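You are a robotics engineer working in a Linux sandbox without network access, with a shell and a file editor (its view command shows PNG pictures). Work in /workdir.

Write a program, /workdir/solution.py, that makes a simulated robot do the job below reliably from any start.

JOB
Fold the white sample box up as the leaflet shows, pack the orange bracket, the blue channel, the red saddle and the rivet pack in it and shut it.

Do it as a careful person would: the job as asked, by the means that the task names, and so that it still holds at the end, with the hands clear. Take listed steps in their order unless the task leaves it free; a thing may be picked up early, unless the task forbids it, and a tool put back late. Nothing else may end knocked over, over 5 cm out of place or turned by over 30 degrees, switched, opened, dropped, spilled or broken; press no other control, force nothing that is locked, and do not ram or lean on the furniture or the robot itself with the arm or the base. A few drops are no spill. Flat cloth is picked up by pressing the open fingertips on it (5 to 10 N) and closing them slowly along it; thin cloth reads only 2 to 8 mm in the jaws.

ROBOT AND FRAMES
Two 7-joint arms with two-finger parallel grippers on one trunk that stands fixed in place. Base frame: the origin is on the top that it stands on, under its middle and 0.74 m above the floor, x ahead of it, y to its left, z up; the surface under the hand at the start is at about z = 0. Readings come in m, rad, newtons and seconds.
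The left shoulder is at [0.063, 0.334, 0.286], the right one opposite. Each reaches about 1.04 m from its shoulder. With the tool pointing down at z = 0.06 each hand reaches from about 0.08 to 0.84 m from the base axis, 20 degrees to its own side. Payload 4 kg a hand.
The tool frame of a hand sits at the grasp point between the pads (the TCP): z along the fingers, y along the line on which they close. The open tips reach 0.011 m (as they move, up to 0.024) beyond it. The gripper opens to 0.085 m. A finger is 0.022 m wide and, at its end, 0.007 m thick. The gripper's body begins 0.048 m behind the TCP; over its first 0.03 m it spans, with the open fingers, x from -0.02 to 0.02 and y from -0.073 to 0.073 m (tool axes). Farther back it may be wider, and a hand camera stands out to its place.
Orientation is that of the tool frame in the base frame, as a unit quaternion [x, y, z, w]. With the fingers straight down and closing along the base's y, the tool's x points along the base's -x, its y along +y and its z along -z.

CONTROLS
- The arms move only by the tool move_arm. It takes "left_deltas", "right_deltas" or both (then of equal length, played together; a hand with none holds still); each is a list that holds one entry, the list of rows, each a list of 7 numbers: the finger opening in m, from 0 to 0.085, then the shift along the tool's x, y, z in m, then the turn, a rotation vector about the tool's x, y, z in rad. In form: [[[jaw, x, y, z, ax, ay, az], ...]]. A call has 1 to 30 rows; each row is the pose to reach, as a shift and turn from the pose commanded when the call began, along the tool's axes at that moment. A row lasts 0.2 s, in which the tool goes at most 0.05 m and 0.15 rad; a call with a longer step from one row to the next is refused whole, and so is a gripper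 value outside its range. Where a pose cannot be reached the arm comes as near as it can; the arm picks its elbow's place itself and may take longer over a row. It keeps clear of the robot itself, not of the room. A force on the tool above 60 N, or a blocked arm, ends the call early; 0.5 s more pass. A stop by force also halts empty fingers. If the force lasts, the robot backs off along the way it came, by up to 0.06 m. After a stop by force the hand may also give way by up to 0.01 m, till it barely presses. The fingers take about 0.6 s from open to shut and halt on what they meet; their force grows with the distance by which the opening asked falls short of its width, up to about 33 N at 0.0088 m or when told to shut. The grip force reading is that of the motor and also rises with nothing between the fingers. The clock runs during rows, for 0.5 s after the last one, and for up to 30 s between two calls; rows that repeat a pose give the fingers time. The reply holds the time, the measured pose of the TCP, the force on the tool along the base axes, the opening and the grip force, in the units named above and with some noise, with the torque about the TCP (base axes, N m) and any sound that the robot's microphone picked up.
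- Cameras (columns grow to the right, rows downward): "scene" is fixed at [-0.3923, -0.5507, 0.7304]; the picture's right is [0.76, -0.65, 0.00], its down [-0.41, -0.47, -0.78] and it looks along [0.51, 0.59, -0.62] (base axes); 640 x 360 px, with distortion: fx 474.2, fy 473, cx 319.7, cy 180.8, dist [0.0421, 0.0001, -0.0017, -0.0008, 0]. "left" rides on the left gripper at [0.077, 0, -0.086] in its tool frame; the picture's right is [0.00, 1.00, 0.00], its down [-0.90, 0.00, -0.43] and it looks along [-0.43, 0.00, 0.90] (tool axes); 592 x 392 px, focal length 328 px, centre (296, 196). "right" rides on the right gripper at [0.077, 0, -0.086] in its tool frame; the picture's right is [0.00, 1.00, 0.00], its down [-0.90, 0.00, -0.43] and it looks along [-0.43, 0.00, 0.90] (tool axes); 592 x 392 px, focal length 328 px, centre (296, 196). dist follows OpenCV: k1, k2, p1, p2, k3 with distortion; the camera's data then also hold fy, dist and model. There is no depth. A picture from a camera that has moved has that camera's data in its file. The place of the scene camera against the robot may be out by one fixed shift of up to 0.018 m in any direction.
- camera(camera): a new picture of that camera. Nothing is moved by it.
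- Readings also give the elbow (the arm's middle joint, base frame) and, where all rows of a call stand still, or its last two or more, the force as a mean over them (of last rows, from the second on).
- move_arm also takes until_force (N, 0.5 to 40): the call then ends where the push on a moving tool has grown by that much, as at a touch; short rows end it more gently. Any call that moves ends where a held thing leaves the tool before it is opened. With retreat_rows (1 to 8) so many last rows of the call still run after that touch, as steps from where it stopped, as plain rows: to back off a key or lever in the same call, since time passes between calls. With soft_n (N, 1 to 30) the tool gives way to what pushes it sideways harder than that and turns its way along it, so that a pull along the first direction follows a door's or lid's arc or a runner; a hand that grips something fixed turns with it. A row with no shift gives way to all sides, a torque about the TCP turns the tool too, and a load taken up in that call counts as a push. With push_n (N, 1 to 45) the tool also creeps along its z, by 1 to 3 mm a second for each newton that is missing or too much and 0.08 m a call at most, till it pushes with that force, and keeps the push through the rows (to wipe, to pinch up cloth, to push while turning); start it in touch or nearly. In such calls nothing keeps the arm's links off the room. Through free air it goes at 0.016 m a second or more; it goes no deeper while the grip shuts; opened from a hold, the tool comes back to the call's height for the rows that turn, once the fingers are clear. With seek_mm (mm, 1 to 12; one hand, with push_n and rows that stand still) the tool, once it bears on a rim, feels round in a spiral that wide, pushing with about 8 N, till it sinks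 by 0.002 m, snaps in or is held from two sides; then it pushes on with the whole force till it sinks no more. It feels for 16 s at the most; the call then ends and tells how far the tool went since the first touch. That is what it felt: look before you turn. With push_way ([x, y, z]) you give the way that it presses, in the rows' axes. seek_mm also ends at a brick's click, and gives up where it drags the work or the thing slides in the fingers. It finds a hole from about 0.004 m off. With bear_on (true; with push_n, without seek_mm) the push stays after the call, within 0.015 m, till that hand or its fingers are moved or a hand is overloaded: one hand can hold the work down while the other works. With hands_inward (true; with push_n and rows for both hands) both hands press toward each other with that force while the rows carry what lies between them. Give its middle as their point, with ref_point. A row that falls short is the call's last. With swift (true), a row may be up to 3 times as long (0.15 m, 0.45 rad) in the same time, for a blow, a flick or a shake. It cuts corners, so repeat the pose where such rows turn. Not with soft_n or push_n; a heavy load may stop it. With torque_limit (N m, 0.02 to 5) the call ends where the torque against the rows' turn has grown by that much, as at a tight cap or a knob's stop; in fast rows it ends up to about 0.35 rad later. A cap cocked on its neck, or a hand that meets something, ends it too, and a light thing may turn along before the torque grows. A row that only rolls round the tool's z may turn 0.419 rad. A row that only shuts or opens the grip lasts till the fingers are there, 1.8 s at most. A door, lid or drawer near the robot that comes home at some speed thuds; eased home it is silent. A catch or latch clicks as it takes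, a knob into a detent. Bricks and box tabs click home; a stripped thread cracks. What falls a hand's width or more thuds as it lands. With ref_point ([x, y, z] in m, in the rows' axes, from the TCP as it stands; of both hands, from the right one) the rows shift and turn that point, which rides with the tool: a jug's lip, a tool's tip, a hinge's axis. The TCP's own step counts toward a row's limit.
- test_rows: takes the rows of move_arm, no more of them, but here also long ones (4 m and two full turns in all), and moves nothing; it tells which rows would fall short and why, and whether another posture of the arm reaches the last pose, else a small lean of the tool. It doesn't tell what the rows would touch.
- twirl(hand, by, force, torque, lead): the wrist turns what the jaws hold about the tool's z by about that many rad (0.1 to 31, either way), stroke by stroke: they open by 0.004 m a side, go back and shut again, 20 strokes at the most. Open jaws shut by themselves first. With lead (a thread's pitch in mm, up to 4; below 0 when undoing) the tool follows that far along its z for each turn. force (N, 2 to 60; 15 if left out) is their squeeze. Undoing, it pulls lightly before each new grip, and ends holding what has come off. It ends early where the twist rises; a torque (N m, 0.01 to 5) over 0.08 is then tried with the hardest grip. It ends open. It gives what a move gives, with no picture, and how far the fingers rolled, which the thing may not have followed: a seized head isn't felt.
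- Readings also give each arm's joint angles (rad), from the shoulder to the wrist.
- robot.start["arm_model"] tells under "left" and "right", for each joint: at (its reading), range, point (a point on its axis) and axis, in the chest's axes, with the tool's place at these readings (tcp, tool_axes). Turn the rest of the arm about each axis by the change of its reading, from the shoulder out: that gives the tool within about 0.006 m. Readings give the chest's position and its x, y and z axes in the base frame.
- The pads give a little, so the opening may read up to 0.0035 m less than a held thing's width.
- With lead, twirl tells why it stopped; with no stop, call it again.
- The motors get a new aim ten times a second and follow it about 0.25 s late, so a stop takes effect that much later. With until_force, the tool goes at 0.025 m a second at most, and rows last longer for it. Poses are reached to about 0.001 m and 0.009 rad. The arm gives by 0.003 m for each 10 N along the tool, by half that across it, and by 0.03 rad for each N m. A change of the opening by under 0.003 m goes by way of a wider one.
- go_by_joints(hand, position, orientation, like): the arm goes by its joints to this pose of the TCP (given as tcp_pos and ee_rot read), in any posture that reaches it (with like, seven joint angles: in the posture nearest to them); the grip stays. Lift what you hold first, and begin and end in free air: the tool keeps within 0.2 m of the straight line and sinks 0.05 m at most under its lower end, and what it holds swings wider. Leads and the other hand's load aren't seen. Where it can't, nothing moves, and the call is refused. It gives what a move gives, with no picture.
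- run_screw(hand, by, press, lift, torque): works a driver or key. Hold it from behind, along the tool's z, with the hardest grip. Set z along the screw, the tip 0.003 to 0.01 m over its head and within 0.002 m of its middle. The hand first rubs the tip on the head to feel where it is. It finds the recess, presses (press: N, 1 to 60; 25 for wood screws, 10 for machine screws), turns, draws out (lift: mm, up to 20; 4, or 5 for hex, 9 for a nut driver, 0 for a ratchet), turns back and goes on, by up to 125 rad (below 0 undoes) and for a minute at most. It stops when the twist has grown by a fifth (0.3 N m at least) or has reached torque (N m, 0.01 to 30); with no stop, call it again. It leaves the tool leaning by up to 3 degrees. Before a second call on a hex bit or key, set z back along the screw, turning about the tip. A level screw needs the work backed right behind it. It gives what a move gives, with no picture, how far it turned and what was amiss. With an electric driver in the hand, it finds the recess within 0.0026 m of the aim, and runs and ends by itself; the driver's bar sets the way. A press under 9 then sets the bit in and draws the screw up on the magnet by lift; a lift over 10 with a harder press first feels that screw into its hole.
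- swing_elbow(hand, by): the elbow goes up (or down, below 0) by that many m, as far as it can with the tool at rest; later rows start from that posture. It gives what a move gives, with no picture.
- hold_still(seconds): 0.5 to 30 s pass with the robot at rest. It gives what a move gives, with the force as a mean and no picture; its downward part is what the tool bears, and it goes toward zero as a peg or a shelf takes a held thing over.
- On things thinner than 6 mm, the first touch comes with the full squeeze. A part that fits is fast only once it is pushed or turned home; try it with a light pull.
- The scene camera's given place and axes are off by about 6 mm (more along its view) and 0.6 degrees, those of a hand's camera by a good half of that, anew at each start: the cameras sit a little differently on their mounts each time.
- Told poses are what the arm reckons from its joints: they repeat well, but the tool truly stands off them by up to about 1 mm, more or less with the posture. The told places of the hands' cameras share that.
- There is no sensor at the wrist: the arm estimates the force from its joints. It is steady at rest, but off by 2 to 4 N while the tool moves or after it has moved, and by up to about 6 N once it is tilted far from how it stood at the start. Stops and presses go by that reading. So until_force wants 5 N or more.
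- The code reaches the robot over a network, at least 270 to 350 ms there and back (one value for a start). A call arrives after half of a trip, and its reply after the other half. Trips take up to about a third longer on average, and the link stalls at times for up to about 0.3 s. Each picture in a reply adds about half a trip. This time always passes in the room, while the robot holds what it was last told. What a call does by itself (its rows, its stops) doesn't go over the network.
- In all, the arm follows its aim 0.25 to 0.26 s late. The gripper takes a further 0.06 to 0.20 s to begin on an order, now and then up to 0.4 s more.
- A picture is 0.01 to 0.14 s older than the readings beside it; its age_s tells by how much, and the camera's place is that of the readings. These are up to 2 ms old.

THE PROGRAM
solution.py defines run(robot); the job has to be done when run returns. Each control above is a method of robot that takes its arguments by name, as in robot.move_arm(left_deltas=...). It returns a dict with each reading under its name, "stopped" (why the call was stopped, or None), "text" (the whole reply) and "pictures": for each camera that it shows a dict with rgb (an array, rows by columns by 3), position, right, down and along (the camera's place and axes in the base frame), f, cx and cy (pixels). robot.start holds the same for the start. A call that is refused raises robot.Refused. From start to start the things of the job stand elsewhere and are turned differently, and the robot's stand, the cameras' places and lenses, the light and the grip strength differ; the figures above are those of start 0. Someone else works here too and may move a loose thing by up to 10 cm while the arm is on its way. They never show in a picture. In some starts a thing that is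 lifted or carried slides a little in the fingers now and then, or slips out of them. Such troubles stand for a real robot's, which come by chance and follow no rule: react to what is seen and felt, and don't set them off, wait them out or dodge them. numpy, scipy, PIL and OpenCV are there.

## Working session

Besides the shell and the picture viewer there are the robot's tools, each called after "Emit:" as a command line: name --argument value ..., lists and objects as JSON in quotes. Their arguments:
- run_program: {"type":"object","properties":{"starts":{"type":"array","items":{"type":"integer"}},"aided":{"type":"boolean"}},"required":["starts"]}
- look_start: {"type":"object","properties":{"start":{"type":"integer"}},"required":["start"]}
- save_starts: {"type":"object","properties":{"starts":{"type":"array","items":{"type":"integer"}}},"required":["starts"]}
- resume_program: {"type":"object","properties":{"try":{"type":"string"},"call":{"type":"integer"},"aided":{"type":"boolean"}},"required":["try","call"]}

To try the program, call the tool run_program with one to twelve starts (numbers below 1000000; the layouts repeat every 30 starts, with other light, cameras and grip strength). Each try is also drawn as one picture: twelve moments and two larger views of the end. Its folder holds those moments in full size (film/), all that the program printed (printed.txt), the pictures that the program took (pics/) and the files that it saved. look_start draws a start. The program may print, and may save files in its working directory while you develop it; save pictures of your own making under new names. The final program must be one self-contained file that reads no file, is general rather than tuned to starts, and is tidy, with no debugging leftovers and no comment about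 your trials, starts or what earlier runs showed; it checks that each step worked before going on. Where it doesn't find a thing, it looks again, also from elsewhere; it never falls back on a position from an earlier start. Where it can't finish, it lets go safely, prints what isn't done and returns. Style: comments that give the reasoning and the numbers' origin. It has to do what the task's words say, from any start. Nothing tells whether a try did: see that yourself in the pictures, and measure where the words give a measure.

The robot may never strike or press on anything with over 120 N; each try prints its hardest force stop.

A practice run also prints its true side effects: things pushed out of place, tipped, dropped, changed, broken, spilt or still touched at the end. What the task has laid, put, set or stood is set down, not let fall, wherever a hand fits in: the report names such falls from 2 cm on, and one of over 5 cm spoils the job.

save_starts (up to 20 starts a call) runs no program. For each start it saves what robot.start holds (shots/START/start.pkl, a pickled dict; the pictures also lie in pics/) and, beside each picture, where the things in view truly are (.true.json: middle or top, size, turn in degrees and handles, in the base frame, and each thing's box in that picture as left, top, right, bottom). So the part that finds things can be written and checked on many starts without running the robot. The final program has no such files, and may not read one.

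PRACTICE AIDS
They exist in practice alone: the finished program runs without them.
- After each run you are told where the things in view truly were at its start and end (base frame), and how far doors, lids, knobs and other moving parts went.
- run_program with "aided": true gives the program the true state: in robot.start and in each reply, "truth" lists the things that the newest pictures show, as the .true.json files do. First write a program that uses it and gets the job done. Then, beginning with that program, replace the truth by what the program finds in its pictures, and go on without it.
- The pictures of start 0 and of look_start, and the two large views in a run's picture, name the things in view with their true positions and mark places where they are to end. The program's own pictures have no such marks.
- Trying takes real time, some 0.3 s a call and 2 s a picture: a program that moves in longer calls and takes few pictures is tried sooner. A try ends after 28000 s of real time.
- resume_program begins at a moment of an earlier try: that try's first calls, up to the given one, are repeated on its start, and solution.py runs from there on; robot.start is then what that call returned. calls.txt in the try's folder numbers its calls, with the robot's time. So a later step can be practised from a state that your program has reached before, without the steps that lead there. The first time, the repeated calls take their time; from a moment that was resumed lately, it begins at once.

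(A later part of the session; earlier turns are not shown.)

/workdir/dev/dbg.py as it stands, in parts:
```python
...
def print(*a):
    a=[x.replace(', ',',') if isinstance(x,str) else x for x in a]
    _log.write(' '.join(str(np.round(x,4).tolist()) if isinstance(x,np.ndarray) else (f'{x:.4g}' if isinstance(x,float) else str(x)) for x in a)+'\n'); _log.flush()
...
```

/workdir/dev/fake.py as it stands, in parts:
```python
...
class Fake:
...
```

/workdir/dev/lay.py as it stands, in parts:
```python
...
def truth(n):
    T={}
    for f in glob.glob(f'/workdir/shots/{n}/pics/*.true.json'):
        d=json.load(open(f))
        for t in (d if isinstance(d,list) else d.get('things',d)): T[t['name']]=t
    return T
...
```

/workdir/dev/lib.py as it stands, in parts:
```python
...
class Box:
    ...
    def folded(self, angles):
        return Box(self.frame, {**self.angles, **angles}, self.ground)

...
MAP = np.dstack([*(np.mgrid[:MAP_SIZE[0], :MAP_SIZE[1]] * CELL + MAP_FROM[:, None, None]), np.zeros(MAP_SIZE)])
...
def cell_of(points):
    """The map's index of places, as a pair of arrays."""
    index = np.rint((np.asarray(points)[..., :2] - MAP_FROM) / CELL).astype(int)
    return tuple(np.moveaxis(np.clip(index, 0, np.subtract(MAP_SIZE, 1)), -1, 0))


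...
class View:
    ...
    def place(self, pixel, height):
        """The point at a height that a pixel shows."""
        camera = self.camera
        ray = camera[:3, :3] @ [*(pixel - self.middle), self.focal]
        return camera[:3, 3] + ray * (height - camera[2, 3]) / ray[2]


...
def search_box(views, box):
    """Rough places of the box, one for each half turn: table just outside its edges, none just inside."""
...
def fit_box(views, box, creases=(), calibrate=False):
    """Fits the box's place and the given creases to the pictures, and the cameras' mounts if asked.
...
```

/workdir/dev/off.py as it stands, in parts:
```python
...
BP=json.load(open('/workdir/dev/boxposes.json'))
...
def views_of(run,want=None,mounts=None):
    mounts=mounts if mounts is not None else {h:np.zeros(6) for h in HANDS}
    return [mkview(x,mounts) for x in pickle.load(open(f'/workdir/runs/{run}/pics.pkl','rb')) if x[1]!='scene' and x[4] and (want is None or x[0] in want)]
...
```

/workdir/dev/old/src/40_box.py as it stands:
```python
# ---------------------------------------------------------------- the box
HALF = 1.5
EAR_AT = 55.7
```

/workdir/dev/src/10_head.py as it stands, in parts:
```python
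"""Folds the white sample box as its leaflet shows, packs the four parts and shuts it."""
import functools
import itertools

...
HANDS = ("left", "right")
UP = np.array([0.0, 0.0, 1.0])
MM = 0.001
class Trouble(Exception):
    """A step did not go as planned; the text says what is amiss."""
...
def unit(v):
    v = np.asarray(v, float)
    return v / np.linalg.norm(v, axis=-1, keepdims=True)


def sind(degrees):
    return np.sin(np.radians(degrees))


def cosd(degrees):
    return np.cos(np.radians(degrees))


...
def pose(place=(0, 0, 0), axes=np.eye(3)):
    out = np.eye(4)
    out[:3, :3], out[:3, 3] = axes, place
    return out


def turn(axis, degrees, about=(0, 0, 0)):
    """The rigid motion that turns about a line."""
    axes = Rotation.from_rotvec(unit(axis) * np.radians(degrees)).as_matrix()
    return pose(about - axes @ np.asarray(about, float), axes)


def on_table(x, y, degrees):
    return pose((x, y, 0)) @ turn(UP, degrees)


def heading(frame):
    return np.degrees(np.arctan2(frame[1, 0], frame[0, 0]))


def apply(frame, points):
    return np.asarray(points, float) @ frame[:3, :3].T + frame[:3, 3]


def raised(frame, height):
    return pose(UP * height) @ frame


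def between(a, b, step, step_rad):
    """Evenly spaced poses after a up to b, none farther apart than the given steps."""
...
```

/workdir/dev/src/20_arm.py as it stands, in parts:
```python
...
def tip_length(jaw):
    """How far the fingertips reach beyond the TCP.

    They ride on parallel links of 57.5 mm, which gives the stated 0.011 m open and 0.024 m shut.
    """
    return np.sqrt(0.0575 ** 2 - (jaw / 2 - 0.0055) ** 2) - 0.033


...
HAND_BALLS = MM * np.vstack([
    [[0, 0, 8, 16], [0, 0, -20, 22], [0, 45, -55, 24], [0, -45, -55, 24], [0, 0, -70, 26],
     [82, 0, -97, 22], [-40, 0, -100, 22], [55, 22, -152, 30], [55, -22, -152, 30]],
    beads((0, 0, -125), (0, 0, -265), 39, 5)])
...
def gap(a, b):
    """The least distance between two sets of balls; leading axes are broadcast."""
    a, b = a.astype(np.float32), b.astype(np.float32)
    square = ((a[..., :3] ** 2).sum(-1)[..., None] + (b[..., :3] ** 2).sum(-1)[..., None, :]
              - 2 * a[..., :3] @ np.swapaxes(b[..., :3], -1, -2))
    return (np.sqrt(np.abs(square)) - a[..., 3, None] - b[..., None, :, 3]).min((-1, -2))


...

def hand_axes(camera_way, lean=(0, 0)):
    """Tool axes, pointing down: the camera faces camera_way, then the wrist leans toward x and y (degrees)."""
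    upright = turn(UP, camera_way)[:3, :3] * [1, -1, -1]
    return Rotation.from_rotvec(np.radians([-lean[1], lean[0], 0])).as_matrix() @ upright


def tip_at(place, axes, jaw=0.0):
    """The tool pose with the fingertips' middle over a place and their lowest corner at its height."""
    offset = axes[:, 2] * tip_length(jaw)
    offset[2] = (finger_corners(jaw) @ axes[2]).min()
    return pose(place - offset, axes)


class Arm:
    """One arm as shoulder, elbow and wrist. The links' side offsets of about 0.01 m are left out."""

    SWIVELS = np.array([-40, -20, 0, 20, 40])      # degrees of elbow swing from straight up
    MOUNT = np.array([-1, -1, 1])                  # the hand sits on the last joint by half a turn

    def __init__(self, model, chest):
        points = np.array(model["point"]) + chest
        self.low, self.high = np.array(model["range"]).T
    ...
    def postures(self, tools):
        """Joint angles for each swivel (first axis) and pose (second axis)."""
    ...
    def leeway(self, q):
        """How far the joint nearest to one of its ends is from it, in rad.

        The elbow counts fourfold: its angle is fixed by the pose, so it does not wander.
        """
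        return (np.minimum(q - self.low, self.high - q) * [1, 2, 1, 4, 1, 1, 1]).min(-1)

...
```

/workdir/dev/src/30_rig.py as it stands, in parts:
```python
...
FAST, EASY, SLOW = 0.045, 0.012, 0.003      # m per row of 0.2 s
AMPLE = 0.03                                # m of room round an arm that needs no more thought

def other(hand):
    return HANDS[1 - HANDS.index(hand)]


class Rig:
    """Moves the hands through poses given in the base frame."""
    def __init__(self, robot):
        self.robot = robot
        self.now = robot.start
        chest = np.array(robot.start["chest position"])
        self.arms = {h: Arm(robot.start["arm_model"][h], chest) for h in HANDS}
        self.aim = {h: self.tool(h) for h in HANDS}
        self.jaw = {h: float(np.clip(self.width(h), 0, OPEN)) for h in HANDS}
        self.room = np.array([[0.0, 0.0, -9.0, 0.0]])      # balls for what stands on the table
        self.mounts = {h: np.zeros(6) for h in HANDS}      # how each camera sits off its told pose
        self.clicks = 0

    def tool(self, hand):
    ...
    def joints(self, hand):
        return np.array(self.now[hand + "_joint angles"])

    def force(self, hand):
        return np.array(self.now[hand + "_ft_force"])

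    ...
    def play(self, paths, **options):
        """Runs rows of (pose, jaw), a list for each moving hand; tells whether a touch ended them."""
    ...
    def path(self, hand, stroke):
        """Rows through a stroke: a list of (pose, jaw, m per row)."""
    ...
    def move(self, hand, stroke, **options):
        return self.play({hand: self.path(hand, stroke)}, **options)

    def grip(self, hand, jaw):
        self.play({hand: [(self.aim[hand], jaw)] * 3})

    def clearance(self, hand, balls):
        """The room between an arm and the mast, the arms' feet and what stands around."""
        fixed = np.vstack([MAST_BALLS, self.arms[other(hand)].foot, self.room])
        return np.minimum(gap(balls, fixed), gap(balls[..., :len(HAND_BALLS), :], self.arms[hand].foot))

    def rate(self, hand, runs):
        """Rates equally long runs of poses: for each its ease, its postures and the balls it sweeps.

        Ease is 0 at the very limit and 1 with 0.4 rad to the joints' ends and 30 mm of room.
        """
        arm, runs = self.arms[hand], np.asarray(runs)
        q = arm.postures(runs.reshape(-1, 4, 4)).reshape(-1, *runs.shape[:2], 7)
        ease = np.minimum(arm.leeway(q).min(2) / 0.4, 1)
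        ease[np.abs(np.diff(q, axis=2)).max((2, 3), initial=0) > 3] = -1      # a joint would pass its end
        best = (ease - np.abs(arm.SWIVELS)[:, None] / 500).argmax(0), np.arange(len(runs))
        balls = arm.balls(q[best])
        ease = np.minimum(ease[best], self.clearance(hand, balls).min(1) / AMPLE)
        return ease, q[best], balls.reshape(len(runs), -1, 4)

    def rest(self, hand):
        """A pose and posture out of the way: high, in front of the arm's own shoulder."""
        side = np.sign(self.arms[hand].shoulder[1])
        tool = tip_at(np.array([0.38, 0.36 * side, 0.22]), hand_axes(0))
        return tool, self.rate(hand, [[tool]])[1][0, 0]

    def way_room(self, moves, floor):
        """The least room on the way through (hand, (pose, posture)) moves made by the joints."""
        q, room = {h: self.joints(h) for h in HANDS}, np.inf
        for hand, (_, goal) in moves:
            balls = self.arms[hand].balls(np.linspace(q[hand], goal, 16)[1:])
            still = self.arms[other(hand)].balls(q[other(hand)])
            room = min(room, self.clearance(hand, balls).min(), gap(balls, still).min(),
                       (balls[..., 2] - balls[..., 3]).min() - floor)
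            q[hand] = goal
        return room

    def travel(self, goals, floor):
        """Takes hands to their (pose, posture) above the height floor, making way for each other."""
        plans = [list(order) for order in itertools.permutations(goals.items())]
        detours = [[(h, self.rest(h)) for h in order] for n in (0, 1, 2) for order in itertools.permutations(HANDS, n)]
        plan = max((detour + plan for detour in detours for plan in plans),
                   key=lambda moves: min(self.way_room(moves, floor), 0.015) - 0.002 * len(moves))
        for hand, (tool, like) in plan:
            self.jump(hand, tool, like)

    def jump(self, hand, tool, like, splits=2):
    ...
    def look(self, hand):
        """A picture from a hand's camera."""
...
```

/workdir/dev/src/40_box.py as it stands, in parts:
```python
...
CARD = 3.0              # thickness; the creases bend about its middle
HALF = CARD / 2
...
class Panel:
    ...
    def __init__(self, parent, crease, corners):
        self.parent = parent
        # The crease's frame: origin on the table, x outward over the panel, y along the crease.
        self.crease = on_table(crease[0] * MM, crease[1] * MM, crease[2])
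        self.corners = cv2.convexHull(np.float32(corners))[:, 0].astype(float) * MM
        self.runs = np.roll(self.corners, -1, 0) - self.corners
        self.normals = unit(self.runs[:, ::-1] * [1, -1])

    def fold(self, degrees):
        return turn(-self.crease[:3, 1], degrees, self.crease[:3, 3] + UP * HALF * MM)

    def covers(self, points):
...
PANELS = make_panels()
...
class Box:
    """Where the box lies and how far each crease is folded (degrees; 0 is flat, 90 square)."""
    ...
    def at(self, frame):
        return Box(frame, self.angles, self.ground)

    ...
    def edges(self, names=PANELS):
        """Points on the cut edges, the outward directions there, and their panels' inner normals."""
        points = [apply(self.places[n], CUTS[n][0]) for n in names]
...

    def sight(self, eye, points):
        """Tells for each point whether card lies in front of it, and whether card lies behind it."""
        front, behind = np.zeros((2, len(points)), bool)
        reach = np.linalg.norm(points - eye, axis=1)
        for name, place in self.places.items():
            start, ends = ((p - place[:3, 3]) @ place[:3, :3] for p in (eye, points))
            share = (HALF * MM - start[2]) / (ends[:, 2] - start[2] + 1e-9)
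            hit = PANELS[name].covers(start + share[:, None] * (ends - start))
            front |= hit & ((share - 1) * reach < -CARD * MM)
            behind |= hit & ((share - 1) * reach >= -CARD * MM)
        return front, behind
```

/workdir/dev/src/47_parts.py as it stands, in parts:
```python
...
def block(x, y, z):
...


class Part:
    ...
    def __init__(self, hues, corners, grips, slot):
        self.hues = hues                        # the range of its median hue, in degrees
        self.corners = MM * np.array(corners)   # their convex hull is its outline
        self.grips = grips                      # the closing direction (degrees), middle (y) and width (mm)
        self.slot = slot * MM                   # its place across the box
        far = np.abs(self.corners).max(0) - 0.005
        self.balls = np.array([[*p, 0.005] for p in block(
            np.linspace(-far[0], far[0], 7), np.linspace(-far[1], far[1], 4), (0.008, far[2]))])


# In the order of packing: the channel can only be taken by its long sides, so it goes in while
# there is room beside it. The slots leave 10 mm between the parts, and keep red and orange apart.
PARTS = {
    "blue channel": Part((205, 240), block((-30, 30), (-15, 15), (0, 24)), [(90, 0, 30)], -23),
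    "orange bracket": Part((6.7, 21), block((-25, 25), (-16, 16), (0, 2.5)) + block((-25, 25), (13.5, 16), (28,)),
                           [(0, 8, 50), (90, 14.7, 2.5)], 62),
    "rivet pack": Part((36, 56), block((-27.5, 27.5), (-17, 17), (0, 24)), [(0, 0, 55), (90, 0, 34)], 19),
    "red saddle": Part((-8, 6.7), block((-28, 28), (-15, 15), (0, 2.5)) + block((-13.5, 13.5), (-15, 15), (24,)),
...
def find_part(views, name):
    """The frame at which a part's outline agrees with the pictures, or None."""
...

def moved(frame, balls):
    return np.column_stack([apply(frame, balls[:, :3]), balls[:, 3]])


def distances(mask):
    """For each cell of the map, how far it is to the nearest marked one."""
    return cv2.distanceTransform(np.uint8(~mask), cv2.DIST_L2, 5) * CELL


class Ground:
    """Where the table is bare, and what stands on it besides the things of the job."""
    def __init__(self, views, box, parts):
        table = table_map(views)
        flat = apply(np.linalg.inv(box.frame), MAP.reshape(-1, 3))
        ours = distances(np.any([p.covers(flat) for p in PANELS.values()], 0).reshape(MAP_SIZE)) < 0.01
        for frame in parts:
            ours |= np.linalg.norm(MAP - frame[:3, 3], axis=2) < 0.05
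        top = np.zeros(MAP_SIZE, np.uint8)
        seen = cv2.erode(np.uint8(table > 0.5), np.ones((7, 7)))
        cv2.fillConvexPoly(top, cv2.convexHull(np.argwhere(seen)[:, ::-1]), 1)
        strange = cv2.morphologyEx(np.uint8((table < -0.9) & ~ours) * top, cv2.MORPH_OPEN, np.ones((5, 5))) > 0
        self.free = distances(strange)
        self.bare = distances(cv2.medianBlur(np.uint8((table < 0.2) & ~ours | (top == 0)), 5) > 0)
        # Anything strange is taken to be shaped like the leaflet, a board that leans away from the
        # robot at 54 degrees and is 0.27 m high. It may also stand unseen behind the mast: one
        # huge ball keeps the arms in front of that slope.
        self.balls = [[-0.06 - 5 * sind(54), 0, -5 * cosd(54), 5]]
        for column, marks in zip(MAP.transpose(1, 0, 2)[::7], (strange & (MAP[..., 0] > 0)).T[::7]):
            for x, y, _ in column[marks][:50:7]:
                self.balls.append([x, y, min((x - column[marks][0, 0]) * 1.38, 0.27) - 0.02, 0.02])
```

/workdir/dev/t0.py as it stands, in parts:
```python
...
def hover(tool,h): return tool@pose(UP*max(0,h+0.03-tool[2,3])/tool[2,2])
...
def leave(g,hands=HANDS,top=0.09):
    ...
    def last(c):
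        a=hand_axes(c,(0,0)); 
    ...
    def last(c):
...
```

```bash
cd /workdir && python3 - <<'E'
p='dev/src/10_head.py'; s=open(p).read()
s=s.replace("import functools\n","import collections\nimport functools\n")
s=s.replace('''def raised(frame, height):''','''def moved(frame, balls):
    return np.column_stack([apply(frame, balls[:, :3]), balls[:, 3]])


def apart(a, b):
    """How much two frames on the table differ, in m; a turn counts as at 0.1 m from their origin."""
    return np.linalg.norm(a[:2, 3] - b[:2, 3]) + 0.1 * np.linalg.norm(a[:2, 0] - b[:2, 0])


def raised(frame, height):''')
open(p,'w').write(s)
p='dev/src/47_parts.py'; s=open(p).read()
s=s.replace('''def moved(frame, balls):
    return np.column_stack([apply(frame, balls[:, :3]), balls[:, 3]])


''','')
s=s.replace("        self.balls = [[-0.06","        balls = [[-0.06").replace("                self.balls.append([x, y, min((x - column[marks][0, 0]) * 1.38, 0.27) - 0.02, 0.02])\n","                balls.append([x, y, min((x - column[marks][0, 0]) * 1.38, 0.27) - 0.025, 0.02])\n        self.balls = np.array(balls)\n")
open(p,'w').write(s)

p='dev/src/20_arm.py'; s=open(p).read()
s=s.replace('''def hand_axes(''','''def finger_balls(jaw):
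    """The fingers and their links more finely than in HAND_BALLS, for work between things."""
    rows = ((0.005, 0.005, 0.006), (0.005, 0.007, 0.022), (0.012, 0.012, 0.044), (0.012, 0.024, 0.048))
    return np.array([[x * i, (jaw / 2 + y) * j, tip_length(jaw) - back, 0.007]
                     for x, y, back in rows for i in (-1, 1) for j in (-1, 1)])


def hand_axes(''')
s=s.replace('''class Arm:''','''def hover(tool, height):
    """The tool drawn back along its fingers until their tips are at a height."""
    return tool @ pose(UP * max(0, height + 0.03 - tool[2, 3]) / tool[2, 2])


def viewpoint(target, axes, distance):
    """The tool pose whose camera has a target in the middle of what it sees above the gripper."""
    return pose(target - axes @ ([0.077, 0, -0.086] + distance * np.array([-sind(14), 0, cosd(14)])), axes)


class Arm:''')
open(p,'w').write(s)

p='dev/src/30_rig.py'; s=open(p).read()
a=s.index('    def rate(self'); b=s.index('    def way_room')
s=s[:a]+'''    def rate(self, hand, runs):
        """Rates equally long runs of poses: for each its ease, its postures and the arm's balls in them.

        Ease is 0 at the very limit and 1 with 0.4 rad to the joints' ends and 30 mm of room.
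        """
        arm, runs = self.arms[hand], np.asarray(runs)
        q = arm.postures(runs.reshape(-1, 4, 4)).reshape(-1, *runs.shape[:2], 7)
        ease = np.minimum(arm.leeway(q).min(2) / 0.4, 1)
        ease[np.abs(np.diff(q, axis=2)).max((2, 3), initial=0) > 3] = -1      # a joint would pass its end
        best = (ease - np.abs(arm.SWIVELS)[:, None] / 500).argmax(0), np.arange(len(runs))
        ease, balls = ease[best], arm.balls(q[best])
        for k in np.flatnonzero(ease > 0):
            ease[k] = min(ease[k], self.clearance(hand, balls[k]).min() / AMPLE)
        return ease, q[best], balls

    def goal(self, hand, place, axes):
        """A pose and its posture; the place is given for the left hand and mirrored for the right."""
        tool = tip_at(np.multiply(place, [1, np.sign(self.arms[hand].shoulder[1]), 1]), axes)
        return tool, self.rate(hand, [[tool]])[1][0, 0]

    def plan_one(self, runs, liking=0.0, hands=HANDS):
        """The best run and hand for it; the other hand makes room if it has to."""
        plans = []
        for hand in hands:
            ease, q, balls = self.rate(hand, runs)
            idle = other(hand)
            for cost, goal in enumerate([None, *self.rests[idle]]):
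                room = gap(balls, self.arms[idle].balls(goal[1] if goal else self.joints(idle))).min(1)
                both = np.minimum(ease, room / AMPLE - 0.3)
                score = both + np.where(both > 0, liking, -9) - 0.03 * cost
                k = score.argmax()
                goals = {hand: (runs[k][0], q[k, 0]), **({idle: goal} if goal else {})}
                plans.append(Plan(score[k], both[k], hand, k, None, goals))
        return max(plans, key=lambda plan: plan.score)

    def plan_two(self, works, helps, liking):
        """The best pair of runs, one for each hand; liking has a row for each work and a column for each help.

        The helping hand leaves its first pose first and comes to its last pose last.
        """
        plans, steps = [], np.arange(len(works[0]))
        for hand in HANDS:
            (ease, q, balls), (ease2, q2, balls2) = self.rate(hand, works), self.rate(other(hand), helps)
            rows, columns = (np.argsort(-e - np.where(e > 0, liking.max(axis), -9), kind="stable")[:40]
                             for e, axis in ((ease, 1), (ease2, 0)))
            balls2 = balls2[columns][:, [0, 1, *steps[1:-1], -2, -1]]
            for i in rows:
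                room = gap(balls[i, [0, *steps, -1]], balls2).min(1)
                both = np.minimum(np.minimum(ease[i], ease2[columns]), room / AMPLE)
                uncrossed = (works[i][1, 1, 3] - helps[columns, 1, 1, 3]) * self.arms[hand].shoulder[1]
                score = both + np.where(both > 0, liking[i, columns] + np.minimum(6 * uncrossed, 0), -9)
                j = columns[score.argmax()]
                goals = {hand: (works[i][0], q[i, 0]), other(hand): (helps[j][0], q2[j, 0])}
                plans.append(Plan(score.max(), both[score.argmax()], hand, i, j, goals))
        return max(plans, key=lambda plan: plan.score)

'''+s[b:]
s=s.replace('''        detours = [[(h, self.rest(h)) for h in order] for n in (0, 1, 2) for order in itertools.permutations(HANDS, n)]
        plan = max((detour + plan for detour in detours for plan in plans),''','''        detours = [[]] + [[(h, rest)] for h in HANDS for rest in self.rests[h]]
        detours += [[(h, self.rests[h][0]) for h in order] for order in itertools.permutations(HANDS)]
        plan = max((detour + plan for detour in detours for plan in plans),''')
s=s.replace('''        self.clicks = 0
''','''        self.rests = {h: [self.goal(h, place, hand_axes(0)) for place in RESTS] for h in HANDS}
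''')
s=s.replace('''

def other(hand):''','''RESTS = (0.36, 0.3, 0.26), (0.3, 0.52, 0.35)     # out of the way: before its own shoulder, or aside

Plan = collections.namedtuple("Plan", "score ease hand work help goals")


def other(hand):''')
s=s.replace('''    def clearance(self''','''    def leave(self, hands, height):
        """Draws hands back along their fingers, one after the other."""
        for hand in hands:
            self.move(hand, [(hover(self.aim[hand], height), self.jaw[hand], 2 * EASY)])

    def press(self, hand, touch, newtons):
        """Presses the shut fingertips on something. The arm gives 0.3 to 0.45 mm for each newton."""
        self.move(hand, [(hover(touch, touch[2, 3] - 0.022), 0, 2 * EASY)])
        free, depth, push = self.force(hand)[2], 0.0, 0.0
        for give in (0.42 * MM, 0.3 * MM, 0.3 * MM):
            if push < 0.8 * newtons - 2:
                depth += (newtons - push) * give
                self.move(hand, [(raised(touch, -depth), 0, SLOW)])
                push = self.force(hand)[2] - free

    def clearance(self''')
open(p,'w').write(s)

p='dev/src/40_box.py'; s=open(p).read()
s=s.replace('''    def sight(self''','''    def balls(self):
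        """The card that stands above the table, as small balls."""
        balls = np.vstack([moved(self.places[name], panel.balls) for name, panel in PANELS.items()])
        return balls[balls[:, 2] > 0.006]

    def sight(self''')
s=s.replace('''        self.normals = unit(self.runs[:, ::-1] * [1, -1])
''','''        self.normals = unit(self.runs[:, ::-1] * [1, -1])
        spans = zip(self.corners.min(0), self.corners.max(0))
        grid = itertools.product(*(np.linspace(low, high, int((high - low) / 0.014) + 2) for low, high in spans))
        self.balls = np.array([[u, v, HALF * MM, CARD * MM] for u, v in grid])
''')
open(p,'w').write(s)
E
git -C /workdir status >/dev/null 2>&1; mv dev/src/50_strokes.py dev/old/50_strokes.py
cat > dev/src/55_bench.py <<'E'
# ---------------------------------------------------------------- the workplace

MIDDLE = pose((0.047, 0, 0))        # the flat blank fits in the smallest circle about this point
ABOVE = 0.09                        # m; fingertips at this height pass over walls and parts


def key_poses(tools, height):
    """Seven poses that stand for a piece of work, from above its start to above its end."""
    tools = [tools[k] for k in np.rint(np.linspace(0, len(tools) - 1, 5)).astype(int)]
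    return np.array([hover(tools[0], height), *tools, hover(tools[-1], height)])


class Bench:
    """Keeps track of where the box and the parts are, and moves them about."""

    def __init__(self, robot):
        self.rig = Rig(robot)
        self.box = Box(np.eye(4))
        self.parts = {}
        self.ground = None

    # ------------------------------------------------------------ looking

    def overview(self, spread=0.15):
        """Pictures of the whole workplace from both hands, from ahead and from straight above."""
        rig, views = self.rig, []
        for x, z, lean in ((0.40, 0.45, -28), (0.27 + (spread - 0.15) / 2, 0.42, 0)):
            rig.travel({h: rig.goal(h, (x, spread, z), hand_axes(0, (lean, 0))) for h in HANDS}, ABOVE)
            views += [rig.look(h) for h in HANDS]
        return views

    def look_at(self, targets, ways, distance, hands=HANDS):
        """A picture of the first target within easy reach, with the camera facing one of the ways."""
        leans = [(0, 0), (12, 0), (0, 12), (0, -12), (12, 12), (12, -12)]
        runs = np.array([[viewpoint(target, hand_axes(way, lean), distance)]
                         for target in targets for lean in leans for way in ways])
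        plan = self.rig.plan_one(runs, np.linspace(0, -0.5, len(runs)), hands)
        if plan.ease < 0.2:
            return []
        self.rig.travel(plan.goals, ABOVE)
        return [self.rig.look(plan.hand)]

    def search(self, views):
        """The box wherever the pictures show it, and the share of its rims that they show."""
        return max((fit_box(views, box) for box in search_box(views, self.box)), key=lambda fit: fit[1])

    def survey(self):
        """Finds everything. The flat blank, seen from all sides, also tells how the cameras sit."""
        rig = self.rig
        rig.play({h: rig.path(h, [(hover(rig.aim[h], 0.32), 0, 2 * EASY)]) for h in HANDS})
        for spread in (0.15, 0.25, 0.12):
            high = self.overview(spread)
            self.box = self.search(high)[0]
            self.map_ground(high)
            views, targets = list(high), apply(self.box.frame, [(0.047, 0, 0), (-0.02, 0, 0), (0.12, 0, 0)])
            for hand, side in zip(HANDS, (1, -1)):
                for way, distance in ((50, 0.24), (-40, 0.22), (-110, 0.34), (-170, 0.24)):
                    views += self.look_at(targets, [side * way, side * (way + 25)], distance, [hand])
            self.box, share = fit_box(views, self.box, calibrate=True)
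            if share > 0.85:
                self.map_ground(high)
                for name in PARTS:
                    self.see_part(name, views)
                return
        raise Trouble("the flat box was not found")

    def map_ground(self, views):
        parts = [find_part(views, name) for name in PARTS]
        self.ground = Ground(views, self.box, [frame for frame in parts if frame is not None])
        self.rig.room = self.ground.balls

    def see_part(self, name, views):
        """Finds a part in these pictures or else in new ones; tells whether these were enough."""
        for spread in (None, 0.15, 0.3, 0.42):
            frame = find_part(self.overview(spread) if spread else views, name)
            if frame is not None:
                self.parts[name] = frame
                return not spread
        raise Trouble(f"the {name} was not found")

    def see_box(self, creases=()):
        """Measures the box's place and the given creases; tells whether the hands could stay where they are."""
        views = [self.rig.look(h) for h in HANDS]
        box, share = fit_box(views, self.box, creases)
        if share > 0.7:
            self.box = box
            return True
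        for spread in (0.15, 0.25):
            views = self.overview(spread)
            box, share = fit_box(views, self.search(views)[0], creases)
            if share > 0.6:
                self.box = box
                return False
        raise Trouble("the box was not found")

    # ------------------------------------------------------------ moving the parts

    def obstacles(self, but=None):
        parts = [moved(frame, PARTS[name].balls) for name, frame in self.parts.items() if name != but]
        return np.vstack([self.box.balls(), *parts])

    def plan_part(self, name, goals, height):
        """How to carry a part to one of the goals at a height: the plan, its poses, its goal and the grip's width."""
        frame, around, options = self.parts[name], self.obstacles(name), []
        for (way, middle, width), flip, lean in itertools.product(PARTS[name].grips, (-90, 90), range(-30, 31, 10)):
            # The tips stay 6 mm up, above card and flanges; the pads' middle is 9 mm higher.
            grasp = on_table(0, middle * MM, way + flip) @ tip_at(
                np.array([-0.009 * sind(lean), 0, 0.006]), hand_axes(0, (lean, 0)), width * MM)
            fingers = finger_balls((width + 9) * MM)
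            for rank, goal in enumerate(goals):
                room = min(gap(moved(f @ grasp, fingers), around) for f in (frame, goal))
                if room > 0:
                    start, end = frame @ grasp, goal @ grasp
                    run = [hover(start, ABOVE), start, *key_poses([start, *between(start, end, 0.02, 0.2)], 0)[1:-1],
                           end, hover(end, ABOVE)]
                    run[2:-2] = [raised(tool, height) for tool in run[2:-2]]
                    options.append((run, goal, width * MM, 50 * min(room, 0.006) - abs(lean) / 100 - rank / 50))
        if not options:
            return None
        plan = self.rig.plan_one(np.array([o[0] for o in options]), np.array([o[3] for o in options]))
        return (plan, *options[plan.work][:3]) if plan.ease > 0.05 else None

    def move_part(self, name, goals, height):
        """Tries once to carry a part to one of the goals; tells whether there was a way to.

        Afterwards its place is known again, whether it arrived, had been moved or slipped out.
        """
        rig, expected = self.rig, self.parts[name]
        choice = self.plan_part(name, goals, height)
        if not choice:
            return False
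        plan, run, goal, width = choice
        hand = plan.hand
        rig.travel(plan.goals, ABOVE - 0.03)
        if not self.see_part(name, [rig.look(hand)]):
            return True
        # All parts but the bracket look the same after half a turn, and nobody turns it that far.
        frame = min((self.parts[name] @ turn(UP, flip) for flip in (0, 180)), key=lambda f: apart(f, expected))
        if np.linalg.norm(frame[:3, 3] - expected[:3, 3]) > 0.008 or apart(frame, expected) > 0.025:
            return True
        grasp = frame @ np.linalg.inv(expected) @ run[1]
        wide = width + 0.012
        rig.move(hand, [(hover(grasp, ABOVE), wide, SLOW), (hover(grasp, 0.04), wide, EASY)])
        if not rig.move(hand, [(grasp, wide, 2 * SLOW)], until_force=8):
            rig.grip(hand, max(width - 0.012, 0))
            if self.holds(hand, width):
                rig.move(hand, [(raised(grasp, height), rig.jaw[hand], EASY)]
                         + [(tool, rig.jaw[hand], 2 * EASY) for tool in run[3:-2]], may_stop=True)
            if self.holds(hand, width):
                rig.move(hand, [(raised(run[-2], -0.001), rig.jaw[hand], 2 * SLOW)], until_force=7)
        rig.grip(hand, width + 0.008)
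        rig.leave([hand], ABOVE)
        rig.grip(hand, 0)
        self.see_part(name, [rig.look(hand)])
        return True

    def holds(self, hand, width):
        """The pads give, so the opening may read up to 3.5 mm less than what they hold."""
        return width - 0.005 < self.rig.width(hand) < width + 0.003

    def clear_way(self, frames):
        """Sets aside the parts that the box would sweep in these frames."""
        swept = np.vstack([self.box.at(frame).edges()[0][::3, :2] for frame in frames])

        def in_way(place, margin):
            return np.linalg.norm(swept - place[:2], axis=1).min() < margin

        spots = [spot for spot in MAP[::8, ::8].reshape(-1, 3)
                 if 0.15 < spot[0] < 0.4 and abs(spot[1]) < 0.45 and self.ground.bare[cell_of(spot)] > 0.04
                 and not in_way(spot, 0.06)]
        for _ in range(16):
            names = [name for name, frame in self.parts.items() if in_way(frame[:3, 3], 0.045) and not self.inside(name)]
            if not names:
                return
            for name in names:
                others = np.array([frame[:3, 3] for n, frame in self.parts.items() if n != name])
                free = sorted((spot for spot in spots if np.linalg.norm(others - spot, axis=1).min() > 0.08),
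                              key=lambda spot: np.linalg.norm(spot - self.parts[name][:3, 3]))
                goals = [on_table(*spot[:2], degrees) for spot in free[:2] + free[2::max(len(free) // 6, 1)]
                         for degrees in heading(self.parts[name]) + np.array([0, 70, -70])]
                if self.move_part(name, goals, 0.036):
                    break
            else:
                break
        raise Trouble("a part lies in the way of the box")

    def inside(self, name):
        corners = apply(np.linalg.inv(self.box.frame) @ self.parts[name], PARTS[name].corners)
        return self.box.angles["inner wall"] > 60 and (np.abs(corners[:, :2] - (0.003, 0)) < (0.04, 0.085)).all()

    # ------------------------------------------------------------ moving the box

    def room_round(self, frame):
        """The distance from the box's lower edges to anything that stands on the table."""
        points = self.box.at(frame).edges()[0]
        return (self.ground.free[cell_of(points)] + points[:, 2] / 2).min()

    def route(self, goal):
        """Frames from the box's place to the goal that give way to what stands ahead or behind."""
        frames = between(self.box.frame @ MIDDLE, goal @ MIDDLE, 0.012, 0.1) @ np.linalg.inv(MIDDLE)
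        shifts = [pose((x * MM, 0, 0)) for x in sorted(range(-40, 41, 5), key=abs)]
        return [max(shifts @ frame, key=lambda f: min(self.room_round(f), 0.008)) for frame in frames[:-1]] + [goal]

    def slide(self, route):
        """Slides the box along the first part of a route under the fingertips of both hands."""
        rig, box = self.rig, self.box
        spots = {"base": block((-35, 35), (-75, -50, 50, 75), (CARD,)), "lid": block((120, 190), (-75, 75), (CARD,))}
        spots = MM * np.array([spot for name in spots if box.places[name][2, 2] > 0.99 for spot in spots[name]])
        axes = [hand_axes(way, lean) for lean in ((0, 0), (14, 0), (8, 14), (8, -14)) for way in (0, 90, -90)]
        around = self.obstacles()
        options = [(spot, a) for a in axes for spot in spots
                   if gap(moved(tip_at(apply(box.frame, spot), a), HAND_BALLS), around) > 0.01]
        places = np.array([spot for spot, _ in options])
        # The farther apart the fingers, the better they turn the card against the table's friction.
        liking = 8 * np.minimum(np.linalg.norm(places[:, None] - places, axis=2) - 0.2, 0)
        for count in (10, 5, 2):
            frames = [box.frame, *route[:count]]
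            runs = np.array([key_poses([tip_at(apply(f, spot), a) for f in frames], ABOVE) for spot, a in options])
            plan = rig.plan_two(runs, runs, liking)
            if plan.ease > 0.25 and plan.score > -0.1:
                break
        if plan.ease <= 0:
            raise Trouble("the hands cannot reach the box")
        rig.travel(plan.goals, ABOVE - 0.03)
        if self.see_box() and apart(box.frame, self.box.frame) < 0.008:
            chosen = {other(plan.hand): options[plan.help], plan.hand: options[plan.work]}
            for hand, (spot, a) in chosen.items():
                rig.press(hand, tip_at(apply(box.frame, spot), a), 10)
            rig.play({hand: [(pose(apply(f, spot) - apply(box.frame, spot)) @ rig.aim[hand], 0) for f in frames]
                      for hand, (spot, _) in chosen.items()})
            rig.play({h: rig.path(h, [(hover(rig.aim[h], ABOVE), 0, 2 * EASY)]) for h in HANDS})
            self.box = box.at(frames[-1])
            self.see_box()


E
cat > v/plan1.py <<'E'
import sys; sys.path.insert(0,'/workdir/dev')
from off import *
from lay import truth
def bench(n):
    B=Bench(Fake(n)); b=BP[str(n)]; B.box=Box(on_table(b[0],b[1],np.degrees(b[2]))); T=truth(n)
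    for name in PARTS:
        if name in T: B.parts[name]=on_table(*T[name]['centre'][:2],T[name]['yaw']+90*('red' in name))
    if os.path.exists(f'/workdir/runs/057_start{n}/pics.pkl') and n not in (13,25):
        V=views_of(f'057_start{n}'); B.map_ground(V)
        for name in PARTS: B.parts.setdefault(name,find_part(V,name))
    else:
        import lib
        m=np.where((np.abs(MAP[...,1])<0.48)&(MAP[...,0]>-0.07)&(MAP[...,0]<(0.64 if abs(b[2])<1 else 0.33)),1.,-1.)
        if abs(b[2])<1:
            L=apply(np.linalg.inv(on_table(*T['leaflet']['centre'][:2],T['leaflet']['yaw'])),MAP); m[(np.abs(L[...,0])<.21)&(np.abs(L[...,1])<.105)]=-1
        for y in(-.33,.33): m[np.linalg.norm(MAP-[.06,y,0],axis=2)<.065]=0
        old=lib.table_map; lib.table_map=lambda v:m; B.ground=Ground([],B.box,B.parts.values()); lib.table_map=old; B.rig.room=B.ground.balls
    return B
if __name__=='__main__':
  for n in range(30):
    B=bench(n); out=[]
    def mp(name,goals,h):
        c=B.plan_part(name,goals,h)
        out.append(f"{name[:3]}:"+(f"{c[0].hand[0]}{c[0].ease:.1f} w{c[3]*1000:.0f} l{np.degrees(np.arccos(-c[1][1][2,2]*.99999)):.0f}>{c[2][0,3]:.2f},{c[2][1,3]:.2f}" if c else f'NO{len(goals)}'))
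        if c: B.parts[name]=c[2]
        return bool(c)
    B.move_part=mp; t=time.time(); S=on_table(.21,0,180)
    try: B.clear_way(B.route(S)+[S@MIDDLE@turn(UP,a)@np.linalg.inv(MIDDLE) for a in range(0,360,15)])
    except Trouble as e: out.append('FAIL')
    print(n,*out,f'{time.time()-t:.0f}s')
E
python3 v/plan1.py
```

```text
0 blu:r1.0 w30 l0>0.31,0.23 ora:r0.9 w50 l10>0.31,0.32 riv:r1.0 w55 l0>0.21,0.29 red:r1.0 w30 l30>0.18,-0.41 3s
1 ora:l1.0 w50 l0>0.28,-0.25 riv:l1.0 w34 l10>0.18,-0.03 1s
2 blu:r1.0 w30 l30>0.18,0.29 ora:r1.0 w50 l0>0.28,0.29 riv:l1.0 w55 l0>0.34,0.23 red:l1.0 w30 l20>0.18,-0.28 3s
3 red:r1.0 w27 l0>0.24,0.26 1s
4 blu:l1.0 w30 l0>0.24,-0.25 ora:l1.0 w2 l0>0.31,-0.32 riv:l0.4 w34 l10>0.28,0.26 2s
5 ora:r0.6 w50 l30>0.18,0.29 1s
6 ora:r1.0 w50 l0>0.31,0.23 riv:l1.0 w55 l0>0.37,0.29 2s
7 red:r1.0 w30 l0>0.21,0.29 1s
8 ora:l1.0 w2 l0>0.34,0.32 riv:r1.0 w55 l0>0.24,0.29 2s
9 blu:l1.0 w30 l0>0.24,-0.25 ora:l1.0 w2 l10>0.18,-0.32 riv:NO24 FAIL 2s
10 blu:r1.0 w30 l0>0.31,0.23 red:l1.0 w27 l20>0.18,-0.32 1s
11 blu:r0.9 w30 l10>0.28,0.26 riv:r1.0 w34 l10>0.18,0.29 red:l1.0 w30 l20>0.18,-0.28 2s
12 blu:l1.0 w30 l0>0.24,-0.25 ora:l1.0 w2 l10>0.18,-0.32 1s
13 red:r1.0 w27 l30>0.24,-0.25 1s
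14 blu:l1.0 w30 l0>0.24,-0.25 ora:l0.9 w50 l20>0.18,-0.32 riv:l1.0 w34 l10>0.28,-0.35 2s
15 riv:r1.0 w55 l0>0.31,0.23 red:r1.0 w27 l30>0.21,-0.38 blu:r1.0 w30 l0>0.21,0.29 2s
16 blu:l1.0 w30 l0>0.24,-0.25 red:r1.0 w27 l20>0.18,0.29 1s
17 blu:l1.0 w30 l0>0.24,-0.25 ora:l1.0 w2 l10>0.18,-0.32 riv:l0.7 w55 l30>0.24,-0.38 2s
18 blu:l1.0 w30 l0>0.24,-0.25 riv:l1.0 w55 l30>0.18,-0.32 1s
19 blu:r1.0 w30 l0>0.28,0.29 red:l1.0 w27 l0>0.24,-0.25 1s
20 blu:r1.0 w30 l0>0.34,0.29 red:l1.0 w27 l10>0.21,-0.28 1s
21 blu:l1.0 w30 l0>0.24,-0.25 ora:l1.0 w2 l10>0.18,-0.32 riv:l0.2 w55 l10>0.24,-0.38 2s
22 blu:r1.0 w30 l0>0.28,0.26 ora:r1.0 w50 l20>0.18,0.29 riv:r1.0 w55 l0>0.37,0.20 red:l1.0 w30 l20>0.18,-0.38 3s
23 blu:r1.0 w30 l0>0.31,0.26 ora:r1.0 w50 l0>0.21,0.29 riv:l1.0 w34 l0>0.37,0.32 red:l1.0 w27 l30>0.28,-0.28 2s
24 riv:l0.8 w34 l30>0.24,0.29 red:l1.0 w30 l20>0.18,-0.32 2s
25 riv:r1.0 w55 l0>0.28,0.32 red:l1.0 w30 l10>0.21,-0.28 2s
26 ora:l1.0 w2 l0>0.24,-0.25 riv:l0.1 w55 l10>0.18,-0.32 1s
27 blu:r1.0 w30 l0>0.28,0.26 riv:r1.0 w55 l0>0.37,0.20 1s
28 blu:l1.0 w30 l0>0.24,-0.25 ora:l1.0 w50 l20>0.18,-0.32 riv:l1.0 w34 l10>0.28,-0.35 2s
29 blu:l1.0 w30 l10>0.18,-0.28 ora:l1.0 w50 l0>0.28,-0.25 riv:l1.0 w55 l10>0.24,-0.35 red:r1.0 w27 l0>0.21,0.36 2s
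```

```bash
cd /workdir && cat > v/plan2.py <<'E'
exec(open('/workdir/v/plan1.py').read().split("if __name__")[0])
for n in range(30):
    B=bench(n); g=B.rig
    for name,frame in B.parts.items():
        opts=[];runs=[]
        for (way, middle, width), flip, lean in itertools.product(PARTS[name].grips, (-90, 90), range(-30, 31, 10)):
            grasp = frame@on_table(0, middle * MM, way + flip) @ tip_at(np.array([-0.009 * sind(lean), 0, 0.006]), hand_axes(0, (lean, 0)), width * MM)
            opts.append((width,flip,lean)); runs.append([hover(grasp,ABOVE),grasp,raised(grasp,.036)])
        best=[]
        for h in HANDS:
            e,q,b=g.rate(h,runs); k=e.argmax(); best.append((round(float(e[k]),2),h[0],opts[k],'lee',round(float(g.arms[h].leeway(q[k]).min()),2),'cl',(g.clearance(h,b[k])*1000).round().tolist()))
        if max(best)[0]<0.6: print(n,name,xyh(frame),*best)
E
python3 v/plan2.py
```

```text
3 blue channel [55.0, -240.0, -4.0] (-0.64, 'l', (30, -90, -20), 'lee', 0.91, 'cl', [-8.0, -19.0, -16.0]) (-1.0, 'r', (30, -90, -30), 'lee', -0.62, 'cl', [27.0, -11.0, -8.0])
12 rivet pack [28.0, -234.0, -53.0] (0.29, 'l', (34, 90, 10), 'lee', 0.62, 'cl', [24.0, 9.0, 10.0]) (0.03, 'r', (34, -90, -30), 'lee', 0.21, 'cl', [1.0, 14.0, 13.0])
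19 rivet pack [3.0, 233.0, 17.0] (0.43, 'l', (34, -90, -30), 'lee', 0.17, 'cl', [36.0, 20.0, 28.0]) (0.42, 'r', (34, 90, 0), 'lee', 0.85, 'cl', [13.0, 13.0, 14.0])
26 blue channel [35.0, -215.0, 18.0] (0.35, 'l', (30, -90, 30), 'lee', 0.77, 'cl', [47.0, 10.0, 13.0]) (-1.0, 'r', (30, -90, -30), 'lee', -0.68, 'cl', [29.0, 0.0, 3.0])
```

```bash
cd /workdir && python3 - <<'E'
p='dev/src/47_parts.py'; s=open(p).read()
s=s.replace('''(0, 24)), [(90, 0, 30)], -23),''','''(0, 24)),
                         [(90, 0, 30), (0, 9, 60), (0, -9, 60)], -23),''')
s=s.replace("the channel can only be taken by its long sides","the channel is best taken by its long sides")
s=s.replace("# the closing direction (degrees), middle (y) and width (mm)","# best first: closing direction (degrees), middle (y), width (mm)")
open(p,'w').write(s)
p='dev/src/55_bench.py'; s=open(p).read()
s=s.replace('''        for (way, middle, width), flip, lean in itertools.product(PARTS[name].grips, (-90, 90), range(-30, 31, 10)):
''','''        for grip, flip, lean in itertools.product(PARTS[name].grips, (-90, 90), range(-30, 31, 10)):
            way, middle, width = grip
            liking = 0.15 * (grip == PARTS[name].grips[0]) - abs(lean) / 100
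''').replace("50 * min(room, 0.006) - abs(lean) / 100 - rank / 50","liking + 50 * min(room, 0.006) - rank / 50")
s=s.replace('''        swept = np.vstack([self.box.at(frame).edges()[0][::3, :2] for frame in frames])''','''        swept = np.vstack([self.box.at(frame).balls(0)[:, :2] for frame in frames])''')
open(p,'w').write(s)
p='dev/src/40_box.py'; s=open(p).read()
s=s.replace('''    def balls(self):
        """The card that stands above the table, as small balls."""''','''    def balls(self, above=0.006):
        """The card above a height, as small balls."""''').replace("balls[balls[:, 2] > 0.006]","balls[balls[:, 2] > above]")
open(p,'w').write(s)
E
cat > v/plan3.py <<'E'
exec(open('/workdir/v/plan1.py').read().split("if __name__")[0])
for n in (9,26,21):
    B=bench(n); g=B.rig; name='rivet pack'; print(xyh(B.parts[name]))
    B.parts={name:B.parts[name],'red saddle':B.parts['red saddle']}
    def p1(runs,liking):
        for h in HANDS:
            e,q,b=g.rate(h,runs); e0=g.rate(h,runs[:,:3])[0]
            for k in np.argsort(-e0-0.1*e)[:2]: print(h,e0[k].round(2),e[k].round(2),runs[k,1,:3,2].round(2),g.arms[h].leeway(q[k]).round(2),(g.clearance(h,b[k])*1000).round(),[(gap(b[k],g.arms[other(h)].balls(r[1])).min()*1000).round() for r in g.rests[other(h)]])
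        return Plan(0,-1,0,0,0,0)
    g.plan_one=p1; B.plan_part(name,[on_table(x,y,heading(B.parts[name])+a) for x,y in((.28,-.38),(.25,.28)) for a in (0,70,-70)],.036)
E
python3 v/plan3.py; python3 v/plan2.py
```

```text
[43.0, -95.0, -100.0]
left 0.74 -0.35 [ 0.03  0.17 -0.98] [ 0.98  0.81  0.9   0.97  0.76  0.5  -0.14 -0.14 -0.14] [ 53.  22.  41.   3.  16.  58. 112. 112. 119.] [np.float32(-42.0), np.float32(-2.0)]
left 0.74 -0.35 [ 0.03  0.17 -0.98] [ 0.98  0.81  0.9   1.01  0.88  0.75 -0.14 -0.14 -0.14] [ 53.  22.  41.  -1. -34.  -5.  56.  52.  40.] [np.float32(-30.0), np.float32(-35.0)]
right 0.17 0.17 [-0.49  0.09 -0.87] [0.65 0.09 0.15 0.44 0.71 0.59 0.25 0.33 0.14] [ 61.  13.   5.  72.  46.  71. 123. 122. 153.] [np.float32(329.0), np.float32(332.0)]
right 0.17 0.17 [-0.49  0.09 -0.87] [0.65 0.09 0.15 0.58 0.78 1.01 0.68 0.74 0.46] [ 61.  13.   5.  23.  75. 116. 106. 106. 158.] [np.float32(-28.0), np.float32(130.0)]
[19.0, -102.0, 72.0]
left 1.0 -0.35 [ 0.05  0.17 -0.98] [ 0.97  0.83  0.91  1.02  0.91  0.8  -0.14  0.54 -0.14] [ 38.  32.  34.  -4. -44. -14.  58.  55.  41.] [np.float32(-42.0), np.float32(-45.0)]
left 1.0 -0.35 [ 0.05  0.17 -0.98] [ 0.97  0.83  0.91  0.99  0.8   0.49 -0.14 -0.14 -0.14] [ 38.  32.  34.  -9. -32.  36.  80.  72.  76.] [np.float32(-29.0), np.float32(-35.0)]
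right 0.13 -0.64 [ 0.17 -0.05 -0.98] [0.33 0.3  0.41 0.55 0.71 0.87 0.9  0.96 0.77] [  8.   4.   4. -19.  29.  49.  59.  44.  50.] [np.float32(23.0), np.float32(44.0)]
right 0.13 -0.65 [ 0.17 -0.05 -0.98] [0.33 0.3  0.41 0.47 0.54 0.64 0.84 0.77 0.92] [  8.   4.   4. -20.  36.  55.  76.  75.  69.] [np.float32(42.0), np.float32(84.0)]
[9.0, -140.0, -45.0]
left 1.0 -0.1 [-0.12 -0.12 -0.98] [0.64 0.41 0.5  0.59 0.71 0.85 0.92 0.99 0.87] [ 44.  39.  51.  -1.  -3.  30. 109.  96.  98.] [np.float32(-2.0), np.float32(18.0)]
left 1.0 -0.34 [-0.12  0.12 -0.98] [0.93 0.85 0.93 0.76 0.64 0.35 0.23 0.11 0.1 ] [ 64.  54.  56. -10.   4.  66.  73.  73.  85.] [np.float32(2.0), np.float32(14.0)]
right 0.88 -0.35 [-0.24 -0.24 -0.94] [-0.08  0.25  0.09  0.1   0.21  0.41  0.27  0.35 -0.14] [ 27.  27.  36. -27.  37.  39.  44.  31.  53.] [np.float32(10.0), np.float32(28.0)]
right 0.88 -0.35 [-0.24 -0.24 -0.94] [ 0.31  0.06  0.21  0.26  0.28  0.3  -0.14 -0.14 -0.14] [ 27.  27.  36. -38.  44.  81.  98.  98. 108.] [np.float32(-54.0), np.float32(64.0)]
12 rivet pack [28.0, -234.0, -53.0] (0.29, 'l', (34, 90, 10), 'lee', 0.62, 'cl', [24.0, 9.0, 10.0]) (0.03, 'r', (34, -90, -30), 'lee', 0.21, 'cl', [1.0, 14.0, 13.0])
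19 rivet pack [3.0, 233.0, 17.0] (0.43, 'l', (34, -90, -30), 'lee', 0.17, 'cl', [36.0, 20.0, 28.0]) (0.42, 'r', (34, 90, 0), 'lee', 0.85, 'cl', [13.0, 13.0, 14.0])
```

```bash
cd /workdir && python3 - <<'E'
p='dev/src/55_bench.py'; s=open(p).read()
s=s.replace('''                    run = [hover(start, ABOVE), start, *key_poses([start, *between(start, end, 0.02, 0.2)], 0)[1:-1],
                           end, hover(end, ABOVE)]
                    run[2:-2] = [raised(tool, height) for tool in run[2:-2]]
''','''                    ahead = pose((max(0.13 - start[0, 3], 0), 0, 0)) @ start      # out from beside the mast
                    carry = [start, *key_poses([ahead, *between(ahead, end, 0.02, 0.2)], 0)[1:-1]]
                    run = [hover(start, ABOVE), start, *raised(np.array(carry), height), end, hover(end, ABOVE)]
''')
s=s.replace("            for name in names:\n","            for name in sorted(names, key=lambda name: self.parts[name][0, 3]):      # the most awkward first\n")
open(p,'w').write(s)
p='dev/src/30_rig.py'; s=open(p).read()
s=s.replace("RESTS = (0.36, 0.3, 0.26), (0.3, 0.52, 0.35)     # out of the way: before its own shoulder, or aside\n","")
s=s.replace('''        self.rests = {h: [self.goal(h, place, hand_axes(0)) for place in RESTS] for h in HANDS}''','''        # Out of the way: before its own shoulder, or so high that the other arm passes under it.
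        self.rests = {h: [self.goal(h, (0.36, 0.3, 0.26), hand_axes(0)),
                          self.goal(h, (0.42, 0.48, 0.62), hand_axes(0, (-50, 0)))] for h in HANDS}''')
open(p,'w').write(s)
E
cat >> v/plan1.py <<'E'
    out=[]; B.box=Box(on_table(.21,0,0)).folded({n:90 for n in PANELS if n!='base'}).folded({'back wall':45,'lid':0,'flap':46})
    for name,part in PARTS.items():
        if name in B.parts: mp(name,[B.box.frame@pose((.004,part.slot,.003))@turn(UP,a) for a in (0,180)],0.052)
    print('     ',*[o.split('>')[0] for o in out])
  print([(r[1].round(2),B.rig.arms['left'].leeway(r[1])) for r in B.rig.rests['left']])
E
sed -i "s/print(n,\*out,f'{time.time()-t:.0f}s')/print(n,*[o.split('>')[0] for o in out if '1.0' not in o],end=' |')/; s/for o in out\])/for o in out if '1.0' not in o])/" v/plan1.py; python3 v/plan1.py
```

```text
0 ora:r0.9 w50 l10 |     
1 |      red:r0.9 w27 l30
2 |      red:l0.5 w27 l10
3 |      blu:r0.5 w60 l30 ora:l0.3 w2 l0
4 |     
5 |      red:l0.9 w27 l20
6 |      red:l0.7 w27 l20
7 |     
8 |     
9 riv:l0.6 w34 l10 |     
10 |      red:l0.9 w27 l10
11 |      red:l0.5 w27 l10
12 |      riv:l0.2 w55 l30 red:r0.7 w27 l0
13 |      riv:l0.8 w55 l20
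14 ora:l0.9 w50 l20 |     
15 |     
16 |      riv:NO2
17 riv:l0.9 w55 l10 |     
18 |     
19 |      riv:r0.3 w55 l20
20 |     
21 |      red:r0.6 w27 l0
22 |     
23 |     
24 |      red:l0.6 w27 l10
25 |      blu:r0.8 w30 l10
26 blu:l0.9 w60 l20 |     
27 |      ora:r0.2 w50 l20
28 |      riv:l0.3 w55 l10 red:NO2
29 |     
[(array([-1.27,  0.24, -1.62,  1.92,  0.26,  1.24, -0.44]), np.float64(0.48395289890433324)), (array([ 1.44,  0.27,  2.73,  1.31, -0.94,  1.66,  0.98]), np.float64(0.3281249940223554))]
```

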